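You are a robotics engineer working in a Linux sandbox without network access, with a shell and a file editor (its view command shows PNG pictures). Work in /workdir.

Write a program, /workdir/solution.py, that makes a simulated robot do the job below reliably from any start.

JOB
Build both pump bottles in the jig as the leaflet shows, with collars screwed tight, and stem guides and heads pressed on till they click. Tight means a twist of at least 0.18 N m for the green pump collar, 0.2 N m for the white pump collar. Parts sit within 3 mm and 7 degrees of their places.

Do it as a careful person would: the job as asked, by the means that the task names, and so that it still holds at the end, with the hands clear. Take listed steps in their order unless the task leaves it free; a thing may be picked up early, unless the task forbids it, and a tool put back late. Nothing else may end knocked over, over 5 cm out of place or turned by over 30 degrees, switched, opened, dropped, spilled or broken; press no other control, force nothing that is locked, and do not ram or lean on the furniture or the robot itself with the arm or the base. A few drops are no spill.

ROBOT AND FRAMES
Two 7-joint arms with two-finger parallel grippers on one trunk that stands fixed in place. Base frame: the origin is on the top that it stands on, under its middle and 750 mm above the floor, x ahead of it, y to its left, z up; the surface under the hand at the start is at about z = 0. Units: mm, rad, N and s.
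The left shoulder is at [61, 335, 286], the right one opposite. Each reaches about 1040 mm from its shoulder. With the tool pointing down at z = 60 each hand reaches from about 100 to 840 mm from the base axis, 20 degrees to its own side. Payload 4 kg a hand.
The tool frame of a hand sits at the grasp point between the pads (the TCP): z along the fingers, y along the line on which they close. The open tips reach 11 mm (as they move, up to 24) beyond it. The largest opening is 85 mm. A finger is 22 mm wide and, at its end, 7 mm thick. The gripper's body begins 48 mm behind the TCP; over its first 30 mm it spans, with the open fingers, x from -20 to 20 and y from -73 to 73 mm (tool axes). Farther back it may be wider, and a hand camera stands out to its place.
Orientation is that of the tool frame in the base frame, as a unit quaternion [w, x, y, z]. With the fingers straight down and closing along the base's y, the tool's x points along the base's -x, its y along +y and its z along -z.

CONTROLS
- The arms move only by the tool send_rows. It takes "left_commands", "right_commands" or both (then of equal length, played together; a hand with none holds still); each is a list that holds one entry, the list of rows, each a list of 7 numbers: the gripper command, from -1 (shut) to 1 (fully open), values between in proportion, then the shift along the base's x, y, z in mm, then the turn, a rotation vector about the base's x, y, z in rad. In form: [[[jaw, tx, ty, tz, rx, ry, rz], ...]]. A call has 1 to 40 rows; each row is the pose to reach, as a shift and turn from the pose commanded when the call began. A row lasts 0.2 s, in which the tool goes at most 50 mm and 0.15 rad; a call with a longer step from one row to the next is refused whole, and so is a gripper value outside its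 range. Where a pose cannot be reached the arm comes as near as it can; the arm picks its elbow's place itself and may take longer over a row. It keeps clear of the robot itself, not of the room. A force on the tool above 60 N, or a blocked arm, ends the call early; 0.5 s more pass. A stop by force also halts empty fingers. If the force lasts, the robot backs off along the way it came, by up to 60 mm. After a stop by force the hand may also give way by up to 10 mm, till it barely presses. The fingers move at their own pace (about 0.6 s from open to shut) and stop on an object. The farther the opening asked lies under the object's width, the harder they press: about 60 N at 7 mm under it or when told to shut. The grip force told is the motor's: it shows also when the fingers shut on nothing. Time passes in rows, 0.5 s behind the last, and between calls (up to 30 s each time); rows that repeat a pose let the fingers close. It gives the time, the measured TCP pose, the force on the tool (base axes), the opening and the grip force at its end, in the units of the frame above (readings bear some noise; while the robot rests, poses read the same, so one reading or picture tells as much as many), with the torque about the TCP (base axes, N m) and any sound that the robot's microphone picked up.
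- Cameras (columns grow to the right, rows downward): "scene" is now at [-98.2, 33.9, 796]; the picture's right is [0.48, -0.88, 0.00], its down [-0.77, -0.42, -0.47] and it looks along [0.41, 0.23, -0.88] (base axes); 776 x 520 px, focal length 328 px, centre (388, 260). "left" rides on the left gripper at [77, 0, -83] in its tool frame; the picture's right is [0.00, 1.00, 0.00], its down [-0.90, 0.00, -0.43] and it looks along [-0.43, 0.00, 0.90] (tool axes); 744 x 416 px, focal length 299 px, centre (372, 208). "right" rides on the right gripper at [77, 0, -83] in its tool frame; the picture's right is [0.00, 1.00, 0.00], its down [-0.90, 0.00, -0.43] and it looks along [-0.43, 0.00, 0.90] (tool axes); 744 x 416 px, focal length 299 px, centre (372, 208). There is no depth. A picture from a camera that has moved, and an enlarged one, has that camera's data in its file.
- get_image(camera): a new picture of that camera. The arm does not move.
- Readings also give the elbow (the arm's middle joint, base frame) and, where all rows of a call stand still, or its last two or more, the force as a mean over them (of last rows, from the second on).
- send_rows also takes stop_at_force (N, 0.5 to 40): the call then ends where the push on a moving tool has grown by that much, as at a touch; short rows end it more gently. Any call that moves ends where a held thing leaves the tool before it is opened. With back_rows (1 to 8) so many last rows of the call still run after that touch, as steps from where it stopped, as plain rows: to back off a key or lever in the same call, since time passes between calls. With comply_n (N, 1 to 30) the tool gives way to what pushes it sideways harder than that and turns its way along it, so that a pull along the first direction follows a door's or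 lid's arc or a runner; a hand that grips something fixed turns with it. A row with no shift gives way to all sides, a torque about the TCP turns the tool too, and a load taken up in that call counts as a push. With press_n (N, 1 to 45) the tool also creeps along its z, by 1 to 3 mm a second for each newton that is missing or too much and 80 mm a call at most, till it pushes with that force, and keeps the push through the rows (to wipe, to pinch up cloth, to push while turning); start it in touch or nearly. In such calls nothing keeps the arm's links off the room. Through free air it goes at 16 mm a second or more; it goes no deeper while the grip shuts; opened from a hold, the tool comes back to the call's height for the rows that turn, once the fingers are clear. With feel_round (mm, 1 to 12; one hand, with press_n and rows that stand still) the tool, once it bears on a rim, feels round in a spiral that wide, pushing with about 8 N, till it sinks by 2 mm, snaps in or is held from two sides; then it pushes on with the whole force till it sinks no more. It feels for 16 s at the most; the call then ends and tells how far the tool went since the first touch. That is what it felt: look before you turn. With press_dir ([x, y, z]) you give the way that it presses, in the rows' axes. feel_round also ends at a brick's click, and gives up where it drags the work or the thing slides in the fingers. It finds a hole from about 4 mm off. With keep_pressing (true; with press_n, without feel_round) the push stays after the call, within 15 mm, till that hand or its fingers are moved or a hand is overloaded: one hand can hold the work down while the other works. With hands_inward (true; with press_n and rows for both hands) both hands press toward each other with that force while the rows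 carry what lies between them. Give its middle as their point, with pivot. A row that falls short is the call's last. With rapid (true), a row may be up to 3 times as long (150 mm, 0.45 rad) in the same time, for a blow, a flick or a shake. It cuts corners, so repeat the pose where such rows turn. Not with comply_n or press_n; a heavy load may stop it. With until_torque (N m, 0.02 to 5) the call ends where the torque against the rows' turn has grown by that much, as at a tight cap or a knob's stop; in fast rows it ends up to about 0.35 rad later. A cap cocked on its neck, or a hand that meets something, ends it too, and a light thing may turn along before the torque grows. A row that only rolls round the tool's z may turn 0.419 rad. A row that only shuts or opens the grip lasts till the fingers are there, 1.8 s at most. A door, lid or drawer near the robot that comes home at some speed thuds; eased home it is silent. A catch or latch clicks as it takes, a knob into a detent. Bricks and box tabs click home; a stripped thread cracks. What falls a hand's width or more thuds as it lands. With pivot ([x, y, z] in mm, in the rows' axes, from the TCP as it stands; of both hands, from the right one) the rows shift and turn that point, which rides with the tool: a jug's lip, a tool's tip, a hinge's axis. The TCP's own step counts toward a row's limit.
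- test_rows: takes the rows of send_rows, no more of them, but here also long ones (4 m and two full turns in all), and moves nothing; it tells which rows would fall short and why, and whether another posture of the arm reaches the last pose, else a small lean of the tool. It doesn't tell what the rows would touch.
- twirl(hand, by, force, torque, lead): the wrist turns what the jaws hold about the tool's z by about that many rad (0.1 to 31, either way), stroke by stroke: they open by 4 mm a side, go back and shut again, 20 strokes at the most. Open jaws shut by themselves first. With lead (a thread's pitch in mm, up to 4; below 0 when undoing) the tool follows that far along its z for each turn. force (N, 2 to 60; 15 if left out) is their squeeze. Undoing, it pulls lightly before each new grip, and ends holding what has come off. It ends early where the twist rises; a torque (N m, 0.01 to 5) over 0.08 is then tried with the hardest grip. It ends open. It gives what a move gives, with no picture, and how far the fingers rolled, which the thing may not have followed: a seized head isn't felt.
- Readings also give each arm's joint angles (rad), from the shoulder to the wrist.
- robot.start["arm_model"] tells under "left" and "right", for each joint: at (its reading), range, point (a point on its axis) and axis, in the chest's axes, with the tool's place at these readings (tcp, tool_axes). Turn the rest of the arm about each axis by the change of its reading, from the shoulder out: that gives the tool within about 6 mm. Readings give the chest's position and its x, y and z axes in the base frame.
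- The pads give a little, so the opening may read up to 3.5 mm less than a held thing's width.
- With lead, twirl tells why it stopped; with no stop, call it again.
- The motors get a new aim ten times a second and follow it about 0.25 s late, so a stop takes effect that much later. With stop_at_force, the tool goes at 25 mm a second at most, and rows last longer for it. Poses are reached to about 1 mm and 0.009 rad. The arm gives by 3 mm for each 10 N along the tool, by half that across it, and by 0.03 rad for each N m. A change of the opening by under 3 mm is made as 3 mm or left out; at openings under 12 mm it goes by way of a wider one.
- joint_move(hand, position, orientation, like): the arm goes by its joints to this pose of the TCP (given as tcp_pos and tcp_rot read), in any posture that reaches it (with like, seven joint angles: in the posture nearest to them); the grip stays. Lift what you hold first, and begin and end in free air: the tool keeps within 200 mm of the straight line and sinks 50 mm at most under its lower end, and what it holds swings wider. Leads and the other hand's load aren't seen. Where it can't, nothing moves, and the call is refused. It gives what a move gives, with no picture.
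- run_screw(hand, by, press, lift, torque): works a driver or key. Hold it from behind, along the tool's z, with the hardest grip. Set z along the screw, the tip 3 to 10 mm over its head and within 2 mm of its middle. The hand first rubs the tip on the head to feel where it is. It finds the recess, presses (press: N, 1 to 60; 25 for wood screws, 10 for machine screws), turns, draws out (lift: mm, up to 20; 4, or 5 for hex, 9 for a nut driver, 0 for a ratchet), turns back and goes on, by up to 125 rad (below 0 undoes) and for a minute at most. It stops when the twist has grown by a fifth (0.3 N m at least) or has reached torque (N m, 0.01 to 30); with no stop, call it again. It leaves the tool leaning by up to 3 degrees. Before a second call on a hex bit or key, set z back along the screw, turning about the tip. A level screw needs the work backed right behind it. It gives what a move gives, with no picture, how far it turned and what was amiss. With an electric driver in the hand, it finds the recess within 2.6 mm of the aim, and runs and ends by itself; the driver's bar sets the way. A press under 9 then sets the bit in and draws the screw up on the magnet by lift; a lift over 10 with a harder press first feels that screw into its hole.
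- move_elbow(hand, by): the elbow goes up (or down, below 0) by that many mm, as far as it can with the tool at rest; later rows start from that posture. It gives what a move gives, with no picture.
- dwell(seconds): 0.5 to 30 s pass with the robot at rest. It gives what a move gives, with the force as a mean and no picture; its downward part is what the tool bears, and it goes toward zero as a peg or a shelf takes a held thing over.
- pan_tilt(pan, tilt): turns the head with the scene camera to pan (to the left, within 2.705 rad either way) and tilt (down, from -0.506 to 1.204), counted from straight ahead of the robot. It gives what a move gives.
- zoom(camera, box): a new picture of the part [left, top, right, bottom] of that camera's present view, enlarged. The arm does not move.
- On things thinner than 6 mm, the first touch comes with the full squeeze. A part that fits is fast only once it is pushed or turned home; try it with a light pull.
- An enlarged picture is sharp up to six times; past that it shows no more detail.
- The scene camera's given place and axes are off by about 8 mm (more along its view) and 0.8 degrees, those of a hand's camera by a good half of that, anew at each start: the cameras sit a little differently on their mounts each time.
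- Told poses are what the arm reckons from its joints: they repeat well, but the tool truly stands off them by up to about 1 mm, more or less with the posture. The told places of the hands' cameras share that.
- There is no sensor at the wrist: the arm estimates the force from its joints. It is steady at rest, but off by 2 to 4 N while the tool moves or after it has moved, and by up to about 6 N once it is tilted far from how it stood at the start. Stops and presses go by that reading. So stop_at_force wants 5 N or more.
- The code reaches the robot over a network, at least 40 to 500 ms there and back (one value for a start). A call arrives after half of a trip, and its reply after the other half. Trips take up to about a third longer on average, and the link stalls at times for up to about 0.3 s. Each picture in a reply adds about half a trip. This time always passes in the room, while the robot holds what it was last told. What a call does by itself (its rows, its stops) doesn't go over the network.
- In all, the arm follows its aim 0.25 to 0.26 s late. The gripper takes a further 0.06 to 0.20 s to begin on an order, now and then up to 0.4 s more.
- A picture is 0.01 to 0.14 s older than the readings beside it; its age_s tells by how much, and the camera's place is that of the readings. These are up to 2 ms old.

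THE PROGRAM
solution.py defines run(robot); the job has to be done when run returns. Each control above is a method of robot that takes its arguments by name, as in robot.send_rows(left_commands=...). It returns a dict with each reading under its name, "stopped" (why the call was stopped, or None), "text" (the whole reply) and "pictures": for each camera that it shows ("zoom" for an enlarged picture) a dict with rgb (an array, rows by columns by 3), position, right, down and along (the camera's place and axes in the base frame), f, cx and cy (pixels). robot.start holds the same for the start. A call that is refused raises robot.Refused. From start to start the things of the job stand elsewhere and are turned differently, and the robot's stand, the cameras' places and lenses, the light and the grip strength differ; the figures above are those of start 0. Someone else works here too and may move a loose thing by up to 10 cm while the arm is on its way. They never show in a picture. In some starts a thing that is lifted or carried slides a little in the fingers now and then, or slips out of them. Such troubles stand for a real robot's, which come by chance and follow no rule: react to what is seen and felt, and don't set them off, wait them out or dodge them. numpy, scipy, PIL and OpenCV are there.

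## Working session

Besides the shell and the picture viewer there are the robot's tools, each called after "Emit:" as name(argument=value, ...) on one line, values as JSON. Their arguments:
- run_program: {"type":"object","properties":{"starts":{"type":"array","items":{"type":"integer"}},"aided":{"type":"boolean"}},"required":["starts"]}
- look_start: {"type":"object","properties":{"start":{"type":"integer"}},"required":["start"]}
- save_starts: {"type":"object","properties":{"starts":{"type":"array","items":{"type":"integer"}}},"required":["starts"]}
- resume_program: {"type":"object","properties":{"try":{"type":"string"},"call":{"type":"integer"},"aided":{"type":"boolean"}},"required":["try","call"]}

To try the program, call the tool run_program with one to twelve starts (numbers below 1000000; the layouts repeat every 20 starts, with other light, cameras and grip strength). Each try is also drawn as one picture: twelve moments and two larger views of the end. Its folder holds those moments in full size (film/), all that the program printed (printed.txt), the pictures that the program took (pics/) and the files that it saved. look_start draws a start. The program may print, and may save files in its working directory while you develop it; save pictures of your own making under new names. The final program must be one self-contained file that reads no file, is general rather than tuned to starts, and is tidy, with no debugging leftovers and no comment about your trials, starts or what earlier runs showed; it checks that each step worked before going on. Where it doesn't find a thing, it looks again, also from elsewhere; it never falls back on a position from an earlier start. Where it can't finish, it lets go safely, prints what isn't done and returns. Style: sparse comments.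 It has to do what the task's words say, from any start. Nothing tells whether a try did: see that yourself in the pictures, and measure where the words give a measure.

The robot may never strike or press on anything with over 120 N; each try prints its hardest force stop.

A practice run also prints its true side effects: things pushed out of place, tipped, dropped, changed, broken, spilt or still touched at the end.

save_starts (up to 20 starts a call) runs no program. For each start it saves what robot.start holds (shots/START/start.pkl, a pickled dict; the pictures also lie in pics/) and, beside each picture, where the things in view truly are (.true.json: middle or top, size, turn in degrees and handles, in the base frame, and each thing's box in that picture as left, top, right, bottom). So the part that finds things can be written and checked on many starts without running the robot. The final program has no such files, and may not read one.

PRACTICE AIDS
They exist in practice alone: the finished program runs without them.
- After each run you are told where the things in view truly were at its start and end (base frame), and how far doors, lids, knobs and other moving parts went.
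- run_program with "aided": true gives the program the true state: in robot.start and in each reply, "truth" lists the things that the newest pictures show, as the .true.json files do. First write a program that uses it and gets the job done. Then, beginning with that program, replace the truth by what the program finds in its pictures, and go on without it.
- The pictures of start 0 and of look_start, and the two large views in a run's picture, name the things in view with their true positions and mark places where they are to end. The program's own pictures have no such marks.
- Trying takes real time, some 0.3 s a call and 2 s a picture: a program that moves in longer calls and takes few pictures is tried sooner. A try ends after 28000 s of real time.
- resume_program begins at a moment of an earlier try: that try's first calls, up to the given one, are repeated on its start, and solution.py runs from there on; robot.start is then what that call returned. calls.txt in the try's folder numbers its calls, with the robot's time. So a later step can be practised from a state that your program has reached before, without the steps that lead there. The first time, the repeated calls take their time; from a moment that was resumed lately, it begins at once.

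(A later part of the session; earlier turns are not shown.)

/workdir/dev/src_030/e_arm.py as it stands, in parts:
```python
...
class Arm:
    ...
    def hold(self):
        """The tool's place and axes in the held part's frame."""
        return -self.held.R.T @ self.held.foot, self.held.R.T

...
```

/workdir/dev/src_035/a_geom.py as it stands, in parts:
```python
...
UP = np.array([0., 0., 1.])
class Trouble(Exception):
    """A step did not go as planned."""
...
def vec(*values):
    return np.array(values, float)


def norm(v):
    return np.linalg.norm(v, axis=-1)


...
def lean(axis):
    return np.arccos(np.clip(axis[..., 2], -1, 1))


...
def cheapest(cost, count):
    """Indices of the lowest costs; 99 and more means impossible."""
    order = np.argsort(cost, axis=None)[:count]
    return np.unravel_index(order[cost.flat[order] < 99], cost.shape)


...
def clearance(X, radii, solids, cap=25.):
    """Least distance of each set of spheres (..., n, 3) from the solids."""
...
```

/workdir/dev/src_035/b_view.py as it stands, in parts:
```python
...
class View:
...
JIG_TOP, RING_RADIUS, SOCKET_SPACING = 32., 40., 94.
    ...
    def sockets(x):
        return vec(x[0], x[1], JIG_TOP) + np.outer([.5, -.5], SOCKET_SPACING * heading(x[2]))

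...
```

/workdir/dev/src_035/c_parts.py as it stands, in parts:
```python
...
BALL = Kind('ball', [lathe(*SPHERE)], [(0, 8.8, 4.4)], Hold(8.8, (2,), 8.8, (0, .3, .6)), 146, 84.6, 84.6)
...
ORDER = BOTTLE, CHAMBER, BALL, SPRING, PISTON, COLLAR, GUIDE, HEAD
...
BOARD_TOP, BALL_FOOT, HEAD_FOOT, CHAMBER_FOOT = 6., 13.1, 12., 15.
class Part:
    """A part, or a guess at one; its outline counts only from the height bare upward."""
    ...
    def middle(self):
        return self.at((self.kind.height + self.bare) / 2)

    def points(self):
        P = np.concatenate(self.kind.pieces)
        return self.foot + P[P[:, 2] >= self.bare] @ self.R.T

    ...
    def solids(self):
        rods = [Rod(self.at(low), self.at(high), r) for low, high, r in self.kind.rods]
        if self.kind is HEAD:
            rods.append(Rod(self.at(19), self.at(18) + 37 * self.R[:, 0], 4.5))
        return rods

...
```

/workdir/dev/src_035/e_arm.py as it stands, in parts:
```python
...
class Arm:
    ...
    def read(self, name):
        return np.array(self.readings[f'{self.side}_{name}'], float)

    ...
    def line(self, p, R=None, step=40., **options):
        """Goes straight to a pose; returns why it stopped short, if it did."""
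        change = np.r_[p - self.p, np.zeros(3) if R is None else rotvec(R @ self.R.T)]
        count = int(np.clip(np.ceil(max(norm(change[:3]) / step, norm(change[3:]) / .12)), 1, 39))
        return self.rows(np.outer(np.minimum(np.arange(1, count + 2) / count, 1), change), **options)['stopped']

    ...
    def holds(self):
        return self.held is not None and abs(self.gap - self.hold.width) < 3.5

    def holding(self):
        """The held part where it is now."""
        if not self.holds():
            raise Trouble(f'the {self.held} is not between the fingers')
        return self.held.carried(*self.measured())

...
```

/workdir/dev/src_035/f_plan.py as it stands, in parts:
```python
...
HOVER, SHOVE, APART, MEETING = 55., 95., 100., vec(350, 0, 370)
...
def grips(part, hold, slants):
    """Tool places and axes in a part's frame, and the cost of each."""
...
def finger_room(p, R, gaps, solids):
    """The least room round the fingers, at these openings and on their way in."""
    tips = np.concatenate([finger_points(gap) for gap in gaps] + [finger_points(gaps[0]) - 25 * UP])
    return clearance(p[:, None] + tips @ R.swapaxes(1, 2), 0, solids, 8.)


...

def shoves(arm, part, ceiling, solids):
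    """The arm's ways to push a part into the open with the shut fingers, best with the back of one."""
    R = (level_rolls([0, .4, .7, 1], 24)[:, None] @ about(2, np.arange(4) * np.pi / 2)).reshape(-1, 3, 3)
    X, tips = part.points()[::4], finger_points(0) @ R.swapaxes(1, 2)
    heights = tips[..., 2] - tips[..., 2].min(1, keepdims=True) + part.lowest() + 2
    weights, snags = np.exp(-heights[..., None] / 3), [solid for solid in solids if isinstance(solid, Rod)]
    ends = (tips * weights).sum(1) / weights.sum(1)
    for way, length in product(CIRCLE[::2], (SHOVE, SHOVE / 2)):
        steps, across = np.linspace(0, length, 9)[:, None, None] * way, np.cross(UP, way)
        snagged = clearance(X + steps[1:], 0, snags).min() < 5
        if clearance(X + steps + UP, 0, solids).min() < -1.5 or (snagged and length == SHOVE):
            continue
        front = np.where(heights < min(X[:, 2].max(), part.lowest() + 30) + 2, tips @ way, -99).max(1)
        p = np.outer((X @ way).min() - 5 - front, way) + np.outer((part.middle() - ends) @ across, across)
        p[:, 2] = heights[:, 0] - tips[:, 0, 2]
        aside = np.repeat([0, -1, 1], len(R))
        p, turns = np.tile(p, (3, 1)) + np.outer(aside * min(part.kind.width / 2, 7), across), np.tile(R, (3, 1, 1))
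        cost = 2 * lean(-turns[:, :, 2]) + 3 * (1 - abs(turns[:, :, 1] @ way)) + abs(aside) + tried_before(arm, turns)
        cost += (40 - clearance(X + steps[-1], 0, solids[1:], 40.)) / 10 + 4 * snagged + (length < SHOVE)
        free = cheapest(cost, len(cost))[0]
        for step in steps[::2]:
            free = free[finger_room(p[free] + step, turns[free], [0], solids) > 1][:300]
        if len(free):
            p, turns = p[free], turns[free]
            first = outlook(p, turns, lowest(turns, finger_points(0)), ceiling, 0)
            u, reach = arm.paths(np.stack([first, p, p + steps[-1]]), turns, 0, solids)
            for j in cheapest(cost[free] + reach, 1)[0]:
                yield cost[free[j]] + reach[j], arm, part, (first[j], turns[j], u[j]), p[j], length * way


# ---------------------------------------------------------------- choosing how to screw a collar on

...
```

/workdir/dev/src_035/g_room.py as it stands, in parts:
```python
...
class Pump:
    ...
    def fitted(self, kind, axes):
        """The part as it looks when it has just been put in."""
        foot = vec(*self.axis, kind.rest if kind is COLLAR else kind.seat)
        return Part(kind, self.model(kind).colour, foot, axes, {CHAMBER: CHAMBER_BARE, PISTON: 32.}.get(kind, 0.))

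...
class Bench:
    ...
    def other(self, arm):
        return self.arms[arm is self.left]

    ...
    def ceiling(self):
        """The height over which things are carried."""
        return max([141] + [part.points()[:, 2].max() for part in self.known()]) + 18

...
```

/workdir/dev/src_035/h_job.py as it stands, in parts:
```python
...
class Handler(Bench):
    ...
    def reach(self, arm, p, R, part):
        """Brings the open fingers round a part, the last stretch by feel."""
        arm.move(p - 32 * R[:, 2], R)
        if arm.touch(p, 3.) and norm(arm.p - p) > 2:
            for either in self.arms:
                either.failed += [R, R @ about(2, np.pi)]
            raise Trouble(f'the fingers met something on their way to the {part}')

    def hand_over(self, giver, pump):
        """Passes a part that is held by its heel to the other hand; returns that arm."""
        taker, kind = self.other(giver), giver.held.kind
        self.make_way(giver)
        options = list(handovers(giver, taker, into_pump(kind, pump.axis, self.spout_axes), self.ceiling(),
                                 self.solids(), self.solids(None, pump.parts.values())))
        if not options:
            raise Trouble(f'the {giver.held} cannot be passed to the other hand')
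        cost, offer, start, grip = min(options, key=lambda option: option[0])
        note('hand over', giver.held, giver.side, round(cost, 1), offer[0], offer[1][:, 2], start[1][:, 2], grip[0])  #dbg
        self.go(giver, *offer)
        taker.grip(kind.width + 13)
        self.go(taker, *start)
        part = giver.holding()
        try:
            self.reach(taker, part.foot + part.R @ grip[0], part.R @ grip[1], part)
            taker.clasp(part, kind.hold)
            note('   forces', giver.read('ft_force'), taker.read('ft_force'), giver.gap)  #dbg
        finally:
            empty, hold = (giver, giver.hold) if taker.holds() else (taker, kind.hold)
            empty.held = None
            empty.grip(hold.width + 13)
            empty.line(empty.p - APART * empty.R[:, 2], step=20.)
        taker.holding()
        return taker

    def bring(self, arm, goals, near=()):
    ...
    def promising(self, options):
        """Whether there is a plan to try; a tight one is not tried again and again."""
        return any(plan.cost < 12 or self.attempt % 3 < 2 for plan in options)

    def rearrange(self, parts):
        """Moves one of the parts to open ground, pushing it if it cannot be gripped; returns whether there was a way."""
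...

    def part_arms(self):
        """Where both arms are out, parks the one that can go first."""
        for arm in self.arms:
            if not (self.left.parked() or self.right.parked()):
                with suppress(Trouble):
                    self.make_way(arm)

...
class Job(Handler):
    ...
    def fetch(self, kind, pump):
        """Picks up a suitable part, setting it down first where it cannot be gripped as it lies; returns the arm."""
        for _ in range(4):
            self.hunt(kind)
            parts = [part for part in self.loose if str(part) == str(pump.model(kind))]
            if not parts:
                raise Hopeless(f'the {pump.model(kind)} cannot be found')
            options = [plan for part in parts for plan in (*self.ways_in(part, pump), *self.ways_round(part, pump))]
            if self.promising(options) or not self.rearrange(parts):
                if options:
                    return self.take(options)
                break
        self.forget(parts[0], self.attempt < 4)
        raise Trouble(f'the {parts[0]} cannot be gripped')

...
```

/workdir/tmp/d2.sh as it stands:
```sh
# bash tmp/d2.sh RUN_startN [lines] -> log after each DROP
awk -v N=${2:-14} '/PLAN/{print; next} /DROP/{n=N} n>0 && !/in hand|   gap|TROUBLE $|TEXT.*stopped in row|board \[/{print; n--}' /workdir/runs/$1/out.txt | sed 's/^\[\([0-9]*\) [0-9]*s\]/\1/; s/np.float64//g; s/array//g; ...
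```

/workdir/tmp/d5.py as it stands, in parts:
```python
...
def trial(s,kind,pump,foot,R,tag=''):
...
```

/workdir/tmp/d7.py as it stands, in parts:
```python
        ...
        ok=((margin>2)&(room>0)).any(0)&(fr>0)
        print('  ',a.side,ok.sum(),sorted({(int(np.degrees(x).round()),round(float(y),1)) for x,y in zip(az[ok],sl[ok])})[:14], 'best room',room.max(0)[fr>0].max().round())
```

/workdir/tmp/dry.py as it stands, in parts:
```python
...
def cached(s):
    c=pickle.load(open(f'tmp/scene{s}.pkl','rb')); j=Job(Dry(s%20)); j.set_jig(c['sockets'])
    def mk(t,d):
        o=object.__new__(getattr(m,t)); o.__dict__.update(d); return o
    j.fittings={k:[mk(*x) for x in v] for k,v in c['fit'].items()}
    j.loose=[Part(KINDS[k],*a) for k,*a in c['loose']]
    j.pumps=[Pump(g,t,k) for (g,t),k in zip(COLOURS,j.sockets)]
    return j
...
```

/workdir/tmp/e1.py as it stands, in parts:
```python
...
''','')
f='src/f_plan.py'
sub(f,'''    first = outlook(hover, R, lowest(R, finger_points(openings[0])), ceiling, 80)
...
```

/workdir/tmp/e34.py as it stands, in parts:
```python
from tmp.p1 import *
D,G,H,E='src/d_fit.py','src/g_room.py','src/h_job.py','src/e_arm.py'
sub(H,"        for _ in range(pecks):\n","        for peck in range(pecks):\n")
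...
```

```bash
cd /workdir && cat tmp/d5.py; cat tmp/dry.py; sed -n 65,100p runs/035_start402/out.txt | cut -c1-200; cat tmp/p1.py
```

```text
from tmp.dry import *
m.note=lambda *a:None
rng=np.random.default_rng(1)
def trial(s,kind,pump,foot,R,tag=''):
    j=cached(s); j.__class__=DJ; j.o=[]; t=time.time(); pump=j.pumps[pump]; step=ORDER.index(kind)
    for p in j.pumps: p.parts.update({k:p.fitted(k,j.spout_axes) for k in ORDER[:step]})
    j.loose=[p for p in j.loose if ORDER.index(p.kind)>step]
    part=Part(kind,pump.model(kind).colour,foot,R); j.loose.append(part); j.hunt=lambda *a:None
    try:
        a=j.fetch(kind,pump); j.o[-1]+=' w%.0f lvl%.0f'%(a.hold.width,a.grip_height); j.put_in(j.hand_over(a,pump) if a.hold in kind.heels else a,pump)
    except (Trouble,Hopeless) as e: j.o.append('!!'+str(e))
    print(s,kind.name,foot.round(),' | '.join(j.o),round(time.time()-t),flush=True)
if __name__=='__main__':
    trial(111,CHAMBER,1,vec(331.9,328.9,13.2),swing(UP,unit(vec(.11,.99,.04))))
    trial(150,PISTON,1,vec(206.7,183.7,9.71),swing(UP,unit(vec(.64,-.76,-.12))))
    trial(132,PISTON,1,vec(325.4,220.5,9.71),swing(UP,unit(vec(-.5,.87,-.12))))
from tmp.rp import *
import tmp.rp as m
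from tmp.sim import Dry
def cached(s):
    c=pickle.load(open(f'tmp/scene{s}.pkl','rb')); j=Job(Dry(s%20)); j.set_jig(c['sockets'])
    def mk(t,d):
        o=object.__new__(getattr(m,t)); o.__dict__.update(d); return o
    j.fittings={k:[mk(*x) for x in v] for k,v in c['fit'].items()}
    j.loose=[Part(KINDS[k],*a) for k,*a in c['loose']]
    j.pumps=[Pump(g,t,k) for (g,t),k in zip(COLOURS,j.sockets)]
    return j
class DJ(Job):
    def take(j,options):
        plan=min(options,key=lambda p:p.cost); a=plan.arm; j.make_way(a); j.go(a,*plan.start); j.forget(plan.part,True)
        a.held=plan.part.carried(np.zeros(3),np.eye(3)); a.held.foot,a.held.R=-plan.grip[1].T@plan.grip[0],plan.grip[1].T; a.hold=plan.hold; a.readings[a.side+'_finger_gap']=plan.hold.width
        j.o.append(f"{plan.part.kind.name[:2]}{a.side[0].upper()} {plan.cost:.1f} s{lean(-plan.grip[1][:,2]):.1f}"+('n' if plan.opening<plan.hold.width+10 else '')+' HEEL'*(plan.hold in plan.part.kind.heels)); return a
    def set_down(j,a):
        w=j.bring(a,[onto_table(a.held.kind,*j.free_spots(a.p))]); j.loose.append(Part(a.held.kind,a.held.colour,w.foot,w.axes)); a.held=None; j.o[-1]+=f' ASIDE{w.foot[:2].round()}'
    def hand_over(j,giver,pump):
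        taker,kind=j.other(giver),giver.held.kind; j.make_way(giver); t=time.time()
        options=list(handovers(giver,taker,into_pump(kind,pump.axis,j.spout_axes),j.ceiling(),j.solids(),j.solids(None,pump.parts.values())))
        if not options: raise Trouble('no handover')
        cost,offer,start,grip=min(options,key=lambda o:o[0]); j.o[-1]+=f' PASS {cost:.1f} s{lean(-grip[1][:,2]):.1f} ang{np.arccos(offer[1][:,2]@start[1][:,2]):.1f} n{len(options)} {time.time()-t:.0f}s'
        j.go(giver,*offer); taker.readings[taker.side+'_finger_gap']=kind.width+13; j.go(taker,*start); j.last=(offer,start,grip)
        taker.held=Part(kind,giver.held.colour,-grip[1].T@grip[0],grip[1].T); taker.hold=kind.hold; giver.held=None
        giver.p=giver.p-APART*giver.R[:,2]
        for a,p,R in ((giver,giver.p,giver.R),(taker,start[0]+APART*start[1][:,2],start[1])):
            a.jump(p,R,inverse(a.side,p[None],R[None],0.)[0][0])
        return taker
    def shove(j,options):
        cost,a,part,start,p,L=min(options,key=lambda o:o[0]); j.make_way(a); j.go(a,*start); part.foot=part.foot+L-5*unit(L); part.foot[2]-=(part.lowest()>25)*32*(clearance(part.middle()[None]*vec(1,1,0)+UP,0,j.fittings['jig'])>0); j.o.append(f'SHOVE{a.side[0]} {cost:.1f} {L[:2].round()} y{abs(unit(L)@start[1][:,1]):.1f} s{lean(-start[1][:,2]):.1f}')
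    def put_in(j,a,pump):
        k=a.held.kind; j.bring(a,[into_pump(k,pump.axis,j.spout_axes)],pump.parts.values()); a.held=None; pump.parts[k]=pump.fitted(k,j.spout_axes)
        if k in (BALL,SPRING):
            try: a.vantage(vec(*pump.axis,MOUTH),190,UP,ALL_ROUND,j.solids(a),[0])
            except Trouble: j.o[-1]+=' NOBORE'
if __name__=='__main__':
  for s in map(int,sys.argv[1:]):
    m.note=lambda *a:None
    j=cached(s); j.__class__=DJ; j.o=[]; t=time.time()
    try:
        j.tidy(); j.o.append('tidied %d'%(time.time()-t))
        for kind in ORDER:
            for pump in j.pumps:
                a=j.fetch(kind,pump); j.put_in(j.hand_over(a,pump) if a.hold in kind.heels else a,pump)
    except (Trouble,Hopeless) as e: j.o.append('!!'+str(e))
    print(s,' | '.join(j.o),round(time.time()-t),flush=True)
[171 395s] take ball right cost 3.9 slant 0.00 21.8 [252.95  85.15  13.1 ] [ 0.52  0.27 -0.   -0.    0.    0.  ] 1.0
[174 401s]    gap 8.8 38.1 [ 0.19  0.   21.95]
[177 406s]    TEXT joint_move ['heard: thud', 'stopped (right hand): the held thing left the tool; the commanded pose is now the measured one']
the right arm was stopped on its way (stopped (right hand): the held thing left the tool; the commanded pose is now the measured one)
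[177 406s] TROUBLE 
[188 426s] board [352.9  60.5   0. ] 0.98 0.0
[188 426s] warmth -0.285
[188 426s] ball [252.29  28.87  13.1 ] 0.10133056640624999
[188 426s] ball [253.28  87.85  13.1 ] 0.08994641304016113
[188 426s] strays [(array([256.35, 131.49,  -0.  ]), np.float32(1.0)), (array([223.55,  92.24,   0.  ]), np.float32(0.39)), (array([455.18, 117.  ,   6.  ]), np.float32(0.3)), (array([303.72, -11.77, 
[188 426s] found ball [256.35 131.49  -0.  ] [0. 0. 1.] 1.0
the ball cannot be gripped
[188 426s] TROUBLE 
[198 459s] board [352.35  60.49   0.  ] 0.98 0.0
[198 459s] warmth -0.283
[198 459s] ball [253.45  28.09  13.1 ] 0.06070747375488281
[198 459s] ball [253.47  87.61  13.1 ] 0.08022551536560057
[198 459s] strays [(array([256.48, 131.86,  -0.  ]), np.float32(1.0)), (array([154.77,  84.  ,  -0.  ]), np.float32(0.28)), (array([124.35,  71.03,  -0.  ]), np.float32(0.26)), (array([304.62, -11.59,
[198 459s] found ball [256.48 131.86  -0.  ] [0. 0. 1.] 1.0
the ball cannot be gripped
[198 459s] TROUBLE 
[208 492s] board [352.48  60.86   0.  ] 0.98 0.0
[208 492s] warmth -0.282
[208 492s] ball [253.67  28.08  13.1 ] 0.09148507118225097
[208 492s] ball [253.73  87.57  13.1 ] 0.08272747993469237
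[208 492s] strays [(array([256.14, 131.96,  -0.  ]), np.float32(1.0)), (array([124.95,  70.99,  -0.  ]), np.float32(0.27)), (array([154.23,  83.96,  -0.  ]), np.float32(0.26)), (array([303.87, -11.37,
[208 492s] found ball [256.14 131.96  -0.  ] [0. 0. 1.] 1.0
the ball cannot be gripped
[208 492s] TROUBLE 
[218 524s] board [353.14  60.96   0.  ] 0.97 0.0
[218 524s] warmth -0.282
[218 524s] ball [254.19  27.65  13.1 ] 0.05163354873657226
[218 524s] ball [254.5   86.98  13.1 ] 0.08740630149841308
[218 524s] strays [(array([256.3 , 132.01,  -0.  ]), np.float32(1.0)), (array([455.38, 117.71,   6.  ]), np.float32(0.27)), (array([155.03,  83.81,  -0.  ]), np.float32(0.25)), (array([303.99, -11.71,
[218 524s] found ball [256.3  132.01  -0.  ] [0. 0. 1.] 1.0
the ball cannot be gripped
import re
def sub(f,a,b,n=1):
    s=open(f).read(); assert s.count(a)>=1,(f,a); assert n==0 or s.count(a)==n,(f,a,s.count(a)); open(f,'w').write(s.replace(a,b))
def between(f,a,b,new):
    s=open(f).read(); i=s.index(a); j=s.index(b,i) if b else len(s); open(f,'w').write(s[:i]+new+s[j:])
```

```bash
cd /workdir && ls tmp/scene*.pkl | tr '\n' ' '; python3 - <<'E'
from tmp.p1 import *
sub('src/h_job.py',"""            if self.promising(options) or not self.rearrange(parts):
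""","""            near = [other for other in self.loose if other not in parts and clearance(other.points(), 0, parts[0].solids(), 99.) < 45]
            if self.promising(options) or not (self.rearrange(parts) or self.rearrange(near)):
""")
sub('src/h_job.py',"""        \"\"\"Picks up a suitable part, setting it down first where it cannot be gripped as it lies; returns the arm.\"\"\"
        for _ in range(4):""","""        \"\"\"Picks up a suitable part, first moving it or its neighbours where it cannot be gripped as it lies; returns the arm.\"\"\"
        for _ in range(5):""")
sub('src/h_job.py',"""            empty.line(empty.p - APART * empty.R[:, 2], step=20.)
        taker.holding()
        return taker""","""            empty.line(empty.p - APART * empty.R[:, 2], step=20.)
        if not taker.holds():
            raise Trouble(f'the {taker.side} hand missed the {part}')
        return taker""")
E
grep -n "def clearance" -A14 src/a_geom.py; sh mk.sh dev; cat > tmp/d9.py <<'E'
from tmp.d5 import *
trial(402,BALL,1,vec(256.35,131.7,0),np.eye(3))
E
time python3 -m tmp.d9
```

```text
tmp/scene100.pkl tmp/scene105.pkl tmp/scene106.pkl tmp/scene111.pkl tmp/scene117.pkl tmp/scene121.pkl tmp/scene128.pkl tmp/scene132.pkl tmp/scene143.pkl tmp/scene15.pkl tmp/scene150.pkl tmp/scene19.pkl tmp/scene216.pkl tmp/scene217.pkl tmp/scene218.pkl tmp/scene219.pkl tmp/scene229.pkl tmp/scene235.pkl tmp/scene402.pkl tmp/scene404.pkl tmp/scene409.pkl tmp/scene9.pkl 123:def clearance(X, radii, solids, cap=25.):
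124-    """Least distance of each set of spheres (..., n, 3) from the solids."""
125-    flat, r = X.reshape(-1, 3), np.broadcast_to(radii, X.shape[:-1]).ravel()
126-    least = np.full(len(flat), cap)
127-    square = (flat * flat).sum(1)
128-    for s in solids:
129-        near = np.flatnonzero(square - 2 * flat @ s.centre + s.centre @ s.centre < (s.size + r + cap) ** 2)
130-        least[near] = np.minimum(least[near], s.distance(flat[near]) - r[near])
131-    return least.reshape(X.shape[:-1]).min(-1)
132-
133-
134-def tightness(room):
135-    """The cost of passing so near to something; the margins may be used up where there is no other way."""
136-    return np.maximum(14 - room, 0) / 8 + np.maximum(-room, 0) + 99 * (room < -5)
137-
2406 lines
402 ball [256. 132.   0.] guL 4.5 s0.3 ASIDE[217. -90.] | SHOVEl 4.0 [-95.   0.] y0.7 s0.4 | baL 4.3 s0.3 w9 lvl0 35
real	0m35.766s
user	1m3.725s
sys	0m3.523s
```

```bash
cd /workdir && cat > tmp/d9.py <<'E'
from tmp.d5 import *
rng=np.random.default_rng(int(sys.argv[1]))
for n in range(14):
    s=int(rng.choice([402,404,409,111,150,132,216,217,218,219])); j=cached(s)
    while True:
        X=vec(*(j.jig[:2]+rng.uniform([-130,-330],[230,160])),4.4)
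        for name,top in (('parts board',BOARD_TOP),('jig',JIG_TOP)):
            if clearance(X[None,None],0,j.fittings[name])<0: X[2]+=top
        c=clearance(X[None,None],4.4,j.solids()[1:])[0] if X[2]<5 else clearance(X[None,None]+.5*UP,4.4,[q for q in j.solids()[1:] if q not in j.fittings['jig']+j.fittings['parts board']])[0]
        if 0<c<6 and norm(j.sockets[:,:2]-X[:2]).min()>36: break
    trial(s,BALL,int(rng.integers(2)),X-4.4*UP,np.eye(3))
E
export OMP_NUM_THREADS=1 OPENBLAS_NUM_THREADS=1; (timeout 560 python3 -m tmp.d9 1 > tmp/d9a.txt 2>&1 & timeout 560 python3 -m tmp.d9 2 > tmp/d9b.txt 2>&1; wait); cat tmp/d9a.txt tmp/d9b.txt | cut -c1-200
```

```text
150 ball [419.  42.   0.] heL 2.2 s0.0 ASIDE[378. -40.] | coL 2.0 s0.0 ASIDE[458. 260.] | baL 4.2 s0.0 w9 lvl0 28
132 ball [184.  75.   6.] baR 4.4 s0.0 w9 lvl0 2
402 ball [375. 107.   6.] baR 4.2 s0.0 w9 lvl0 2
402 ball [439.  88.   6.] guL 2.8 s0.0 ASIDE[297. -90.] | heL 4.4 s0.0 ASIDE[197. -90.] | baL 3.8 s0.0 w9 lvl0 59
219 ball [221.  59.   0.] baR 4.1 s0.0 w9 lvl0 1
404 ball [337.  -7.   0.] piR 1.4 s0.0 ASIDE[358. -90.] | coR 1.6 s0.3 ASIDE[278. -90.] | baR 3.6 s0.0 w9 lvl0 42
402 ball [289.  34.   6.] baR 4.4 s0.0 w9 lvl0 2
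402 ball [335.  72.   6.] baL 4.2 s0.0 w9 lvl0 2
404 ball [375.  98.   6.] baL 4.2 s0.0 w9 lvl0 1
219 ball [282. 154.   0.] !!the ball cannot be gripped 12
217 ball [278. -34.   0.] baL 4.3 s0.0 w9 lvl0 2
219 ball [226. 123.   0.] baR 5.9 s0.3 w9 lvl0 2
402 ball [371. -22.   0.] coL 1.8 s0.0 ASIDE[297. -90.] | heL 1.6 s0.0 ASIDE[197. -90.] | baL 2.3 s0.0 w9 lvl0 41
404 ball [502. -79.   0.] baR 9.0 s0.3 w9 lvl0 1
218 ball [411.  12.   0.] baL 7.0 s0.0n w9 lvl0 2
218 ball [334. 211.   0.] !!the ball cannot be gripped 25
150 ball [217. 239.   0.] !!the ball cannot be gripped 21
132 ball [122.  46.   0.] baR 5.8 s0.6 w9 lvl0 1
404 ball [447. 392.   0.] !!the ball cannot be gripped 38
217 ball [317.  94.   6.] baR 5.8 s0.0n w9 lvl0 2
219 ball [484.  93.   0.] baR 4.2 s0.0 w9 lvl0 2
218 ball [241.  -2.   0.] baR 5.6 s0.0 w9 lvl0 2
216 ball [413. -52.   0.] heR 1.8 s0.0 ASIDE[479. -91.] | baR 2.1 s0.0 w9 lvl0 44
219 ball [344.  72.   6.] coR 1.6 s0.0 ASIDE[398. -90.] | piR 1.0 s0.0 ASIDE[438. 210.] | piR 1.2 s0.0 ASIDE[298. -90.] | coL 2.4 s0.0 ASIDE[198. -70.] | baL 3.6 s0.0 w9 lvl0 125
219 ball [260. 349.   0.] !!the ball cannot be gripped 21
217 ball [480.  45.   0.] baR 5.0 s0.0 w9 lvl0 1
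218 ball [222. 188.   0.] !!the ball cannot be gripped 20
219 ball [351.  17.   6.] spR 1.3 s0.0 ASIDE[398. -90.] | piR 1.1 s0.0 ASIDE[438. 210.] | coR 1.4 s0.0 ASIDE[318. -90.] | baR 3.5 s0.0 w9 lvl0 91
```

```bash
cd /workdir && grep -n "def finger_points" -B14 -A28 src/a_geom.py; cat > tmp/d10.py <<'E'
from tmp.d5 import *
for s,x,y in ((219,282,154),(218,334,211),(150,217,239),(219,260,349),(218,222,188),(404,447,392)):
    j=cached(s); j.__class__=DJ; j.o=[]
    for p in j.pumps: p.parts.update({k:p.fitted(k,j.spout_axes) for k in ORDER[:2]})
    j.loose=[p for p in j.loose if ORDER.index(p.kind)>2]
    part=Part(BALL,'steel',vec(x,y,0)); solids=j.solids()
    gp,gR,c=grips(part,BALL.hold,BALL.hold.slants)
    room=np.array([finger_room(part.foot+gp,gR,[g,8.8],solids) for g in 8.8+vec(13,7,4.2)]).max(0)
    k=np.argsort(-room)[:3]
    print(s,x,y,'wall',clearance(part.middle()[None],4.4,solids[1:]).round(1),'best room',room[k].round(1),(room>-.6).sum(), lean(-gR[k][:,:,2]).round(1))
E
python3 -m tmp.d10
```

```text
137-
138-
139-# ---------------------------------------------------------------- the arms' shape and reach
140-
141-UPPER_ARM, FOREARM, HAND = 420.8, 314.4, 309.5
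142-SHOULDER = {'left': vec(60, 330, 285.8), 'right': vec(60, -330, 285.8)}
143-JOINT_SIGNS = {'left': vec(-1, 1, 1, 1, 1, 1, 1), 'right': vec(1, 1, -1, 1, -1, 1, -1)}
144-PAD_HALF = 11.
145-
146-
147-def tip_reach(gap):
148-    return np.sqrt(57.15 ** 2 - (gap / 2 - 5.85) ** 2) - 32.85
149-
150-
151:def finger_points(gap):
152-    face = [(2.5, 0), (7.5, .2), (10, 2), (10.8, 4.8), (PAD_HALF, 12.5)] + [(x, back) for x in (4, PAD_HALF) for back in (8, 18, 28)]
153-    return np.array([(i * x, j * (gap / 2 + y), tip_reach(gap) - back) for x, back in face
154-                     for y in ((0, 7, 14) if back > 7 else (0, 3.5, 7)) for i in (-1, 1) for j in (-1, 1)])
155-
156-
157-def hand_spheres(gap):
158-    """Centres in the tool frame and radii, margins included."""
159-    link, knuckle = vec(gap / 2 + 19, tip_reach(gap) - 48), vec(48 + gap / 12, -66 - gap / 5)
160-    paired = [(0, *link, 20), (0, *(link + knuckle) / 2, 21), (0, *knuckle, 23), (0, 12, -68, 25), (58, 22, -145, 31)]
161-    single = [(0, 0, -105, 44), (0, 0, -145, 44), (-41, 0, -92, 27), (-41, 0, -112, 27), (77, 0, -94, 30)]
162-    single += [(0, 0, -z, 50) for z in (190, 230, 270, HAND)]
163-    rows = np.array(single + paired + [(x, -y, z, r) for x, y, z, r in paired])
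164-    return rows[:, :3], rows[:, 3]
165-
166-
167-def arm_spheres(side, elbow, wrist):
168-    upper = [SHOULDER[side] + f * (elbow - SHOULDER[side]) for f in (.4, .6, .8, 1)]
169-    lower = [elbow + f * (wrist - elbow) for f in (.25, .5, .75)]
170-    return np.stack(upper + lower, -2), vec(55, 55, 60, 68, 58, 50, 50)
171-
172-
173-def forward(side, u):
174-    """Tool place, tool axes, elbow and wrist for joint angles u."""
175-    upper = about(2, u[..., 0]) @ about(1, u[..., 1])
176-    lower = upper @ about(2, u[..., 2]) @ about(1, u[..., 3])
177-    R = lower @ about(2, u[..., 4]) @ about(1, u[..., 5]) @ about(2, u[..., 6] - np.pi)
178-    elbow = SHOULDER[side] + UPPER_ARM * upper[..., 2]
179-    wrist = elbow + FOREARM * lower[..., 2]
219 282 154 wall 1.2 best room [ 1.6  1.6 -1.9] 2 [0.  0.  0.3]
218 334 211 wall 0.6 best room [ 1.   1.  -1.9] 2 [0.  0.  0.3]
150 217 239 wall 6.1 best room [2.  2.  1.4] 12 [0. 0. 0.]
219 260 349 wall 4.0 best room [ 2.   2.  -0.7] 2 [0. 0. 0.]
218 222 188 wall 1.6 best room [ 2.   2.  -1.9] 2 [0.  0.  0.3]
404 447 392 wall 4.7 best room [2. 2. 2.] 12 [0. 0. 0.]
```

```bash
cd /workdir && cat > tmp/d10.py <<'E'
from tmp.d5 import *
import inspect
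src=open('src/f_plan.py').read(); src=src[src.index('def shoves'):src.index('# ---------------------------------------------------------------- choosing how to screw')]
src=src.replace("        if len(free):\n","        print('   way',way[:2].round(2),length,len(free),end=' ')\n        if len(free):\n").replace("            for j in cheapest(cost[free] + reach, 1)[0]:","            print('reach',reach.min().round(1), sorted(set(lean(-turns[:,:,2]).round(1))),end='')\n            for j in cheapest(cost[free] + reach, 1)[0]:")
exec(src,m.__dict__)
for s,x,y in ((219,282,154),(218,334,211),(150,217,239)):
    j=cached(s); j.__class__=DJ; j.o=[]
    for p in j.pumps: p.parts.update({k:p.fitted(k,j.spout_axes) for k in ORDER[:2]})
    j.loose=[p for p in j.loose if ORDER.index(p.kind)>2]
    part=Part(BALL,'steel',vec(x,y,0)); solids=j.solids()
    print('\n',s,x,y,j.jig.round(),j.jig_axes[:2,1].round(2))
    print(len(list(m.shoves(j.right,part,j.ceiling(),solids))))
E
python3 -m tmp.d10 | sed 's/   way/\n way/g' | sed 's/np.float64//g' | cut -c1-120 | awk '!/ 0 $/' | head -60
```

```text
 219 282 154 [278. 250.   0.] [-0.  1.]

 way [ 0.97 -0.26] 47.5 0 0

 218 334 211 [278. 250.   0.] [-0.  1.]

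 way [ 0.97 -0.26] 47.5 0 0

 150 217 239 [278. 300.   0.] [0. 1.]

 way [0. 1.] 95.0 40 reach 106.1 [(0.0), (0.4), (0.7), (1.0)]
 way [0. 1.] 47.5 40 reach 100.8 [(0.0), (0.4), (0.7), (1.0)]
 way [-0. -1.] 95.0 40 reach 101.2 [(0.0), (0.4), (0.7), (1.0)]
 way [-0. -1.] 47.5 40 reach 101.2 [(0.0), (0.4), (0.7), (1.0)]
 way [ 0.26 -0.97] 47.5 0 0
```

```bash
cd /workdir && python3 - <<'E'
from tmp.p1 import *
sub('src/f_plan.py',"""        aside = np.repeat([0, -1, 1], len(R))
        p, turns = np.tile(p, (3, 1)) + np.outer(aside * min(part.kind.width / 2, 7), across), np.tile(R, (3, 1, 1))
""","""        aside = np.repeat(offsets, len(R))
        p, turns = np.tile(p, (len(offsets), 1)) + np.outer(aside * min(part.kind.width / 2, 7), across), np.tile(R, (len(offsets), 1, 1))
""")
sub('src/f_plan.py',"""    ends = (tips * weights).sum(1) / weights.sum(1)
""","""    ends, offsets = (tips * weights).sum(1) / weights.sum(1), [0, -1, 1] + [-2, 2] * (part.kind is BALL)
""")
sub('src/h_job.py',"""            near = [other for other in self.loose if other not in parts and clearance(other.points(), 0, parts[0].solids(), 99.) < 45]
            if self.promising(options) or not (self.rearrange(parts) or self.rearrange(near)):
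""","""            if self.promising(options) or not any(self.rearrange(group) for group in [parts, *self.neighbours(parts[0])]):
""")
sub('src/h_job.py',"""    def part_arms(self):""","""    def neighbours(self, part):
        \"\"\"The loose parts of other kinds round a part, each in a list of its own, the nearest first.\"\"\"
        apart = {other: clearance(other.points(), 0, part.solids(), 60.) for other in self.loose if other.kind is not part.kind}
        return [[other] for other in sorted(apart, key=apart.get) if apart[other] < 45]

    def part_arms(self):""")
E
sh mk.sh dev; cat > tmp/d10.py <<'E'
from tmp.d5 import *
C=((219,282,154,0),(218,334,211,0),(150,217,239,0),(219,260,349,0),(218,222,188,0),(402,256.35,131.7,0),(219,344,72,6),(219,351,17,6),(150,419,42,0),(402,439,88,6))
for s,x,y,z in C[int(sys.argv[1])::2]: trial(s,BALL,1,vec(x,y,z),np.eye(3))
E
export OMP_NUM_THREADS=1 OPENBLAS_NUM_THREADS=1; (timeout 560 python3 -m tmp.d10 0 > tmp/d9a.txt 2>&1 & timeout 560 python3 -m tmp.d10 1 > tmp/d9b.txt 2>&1; wait); cat tmp/d9a.txt tmp/d9b.txt | cut -c1-200
```

```text
2410 lines
219 ball [282. 154.   0.] !!the ball cannot be gripped 16
150 ball [217. 239.   0.] SHOVEl 7.4 [ -0. -95.] y0.7 s0.7 | baR 2.8 s0.0 w9 lvl0 41
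218 ball [222. 188.   0.] SHOVEl 9.3 [ -0. -48.] y0.7 s0.7 | baR 4.3 s0.0 w9 lvl0 34
219 ball [344.  72.   6.] coR 1.8 s0.0 ASIDE[458. 210.] | baR 5.0 s0.0 w9 lvl0 20
150 ball [419.  42.   0.] coL 2.6 s0.0 ASIDE[458. 260.] | baL 3.8 s0.0 w9 lvl0 14
218 ball [334. 211.   0.] SHOVEl 10.7 [ 0. 95.] y0.0 s0.7 | !!the ball cannot be gripped 66
219 ball [260. 349.   0.] SHOVEl 14.8 [-48.   0.] y1.0 s0.7 | SHOVEl 4.4 [24. 41.] y0.8 s0.7 | baL 4.8 s0.3 w9 lvl0 88
402 ball [256. 132.   0.] SHOVEl 4.0 [-95.   0.] y0.7 s0.4 | baL 4.3 s0.3 w9 lvl0 23
219 ball [351.  17.   6.] coR 1.6 s0.0 ASIDE[398. -90.] | baR 3.6 s0.0 w9 lvl0 25
402 ball [439.  88.   6.] heL 5.0 s0.0 ASIDE[297. -90.] | baL 3.8 s0.0 w9 lvl0 45
```

```bash
cd /workdir && cp -r src dev/src_036 && cat src/spy.py && sh mk.sh dev
```

```text
import sys, pickle, time, traceback
np.set_printoptions(precision=2, suppress=True, linewidth=220)
_spy = None
def note(*a):
    print('[%d %.0fs]' % (len(_spy.log), _spy.now) if _spy else '', *a, flush=True)
class Spy:
    def __init__(s, robot):
        s._r = robot; s.start = robot.start; s.Refused = robot.Refused; s.now = 0
        s.log = [('start', {}, s._slim(robot.start))]; s.truth = {}
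    def _slim(s, r):
        r = dict(r)
        r['pictures'] = {k: {a: b for a, b in p.items() if a != 'rgb'} for k, p in (r.get('pictures') or {}).items()}
        return r
    def __getattr__(s, name):
        f = getattr(s._r, name)
        def g(**k):
            try: r = f(**k)
            except s.Refused as e:
                s.log.append((name, k, str(e))); raise
            s.log.append((name, k, s._slim(r))); s.now = r.get('time', s.now)
            x = [l for l in r['text'].split('\n') if l.startswith('heard') or l.startswith('stopped') and 'asked' not in l or 'leant' in l]
            if x: note('   TEXT', name, x)
            return r
        return g
_run = run
def run(robot):
    global _spy
    so = sys.stdout; sys.stdout = open('out.txt', 'w'); _spy = Spy(robot); t0 = time.process_time()
    try: _run(_spy)
    except Exception: traceback.print_exc(file=sys.stdout)
    finally:
        note('cpu %.0f' % (time.process_time() - t0))
        pickle.dump(_spy.log, open('log.pkl', 'wb')); sys.stdout.close(); sys.stdout = so
        print(''.join(l[:200] for l in open('out.txt').readlines()[-2:]))
2410 lines
```

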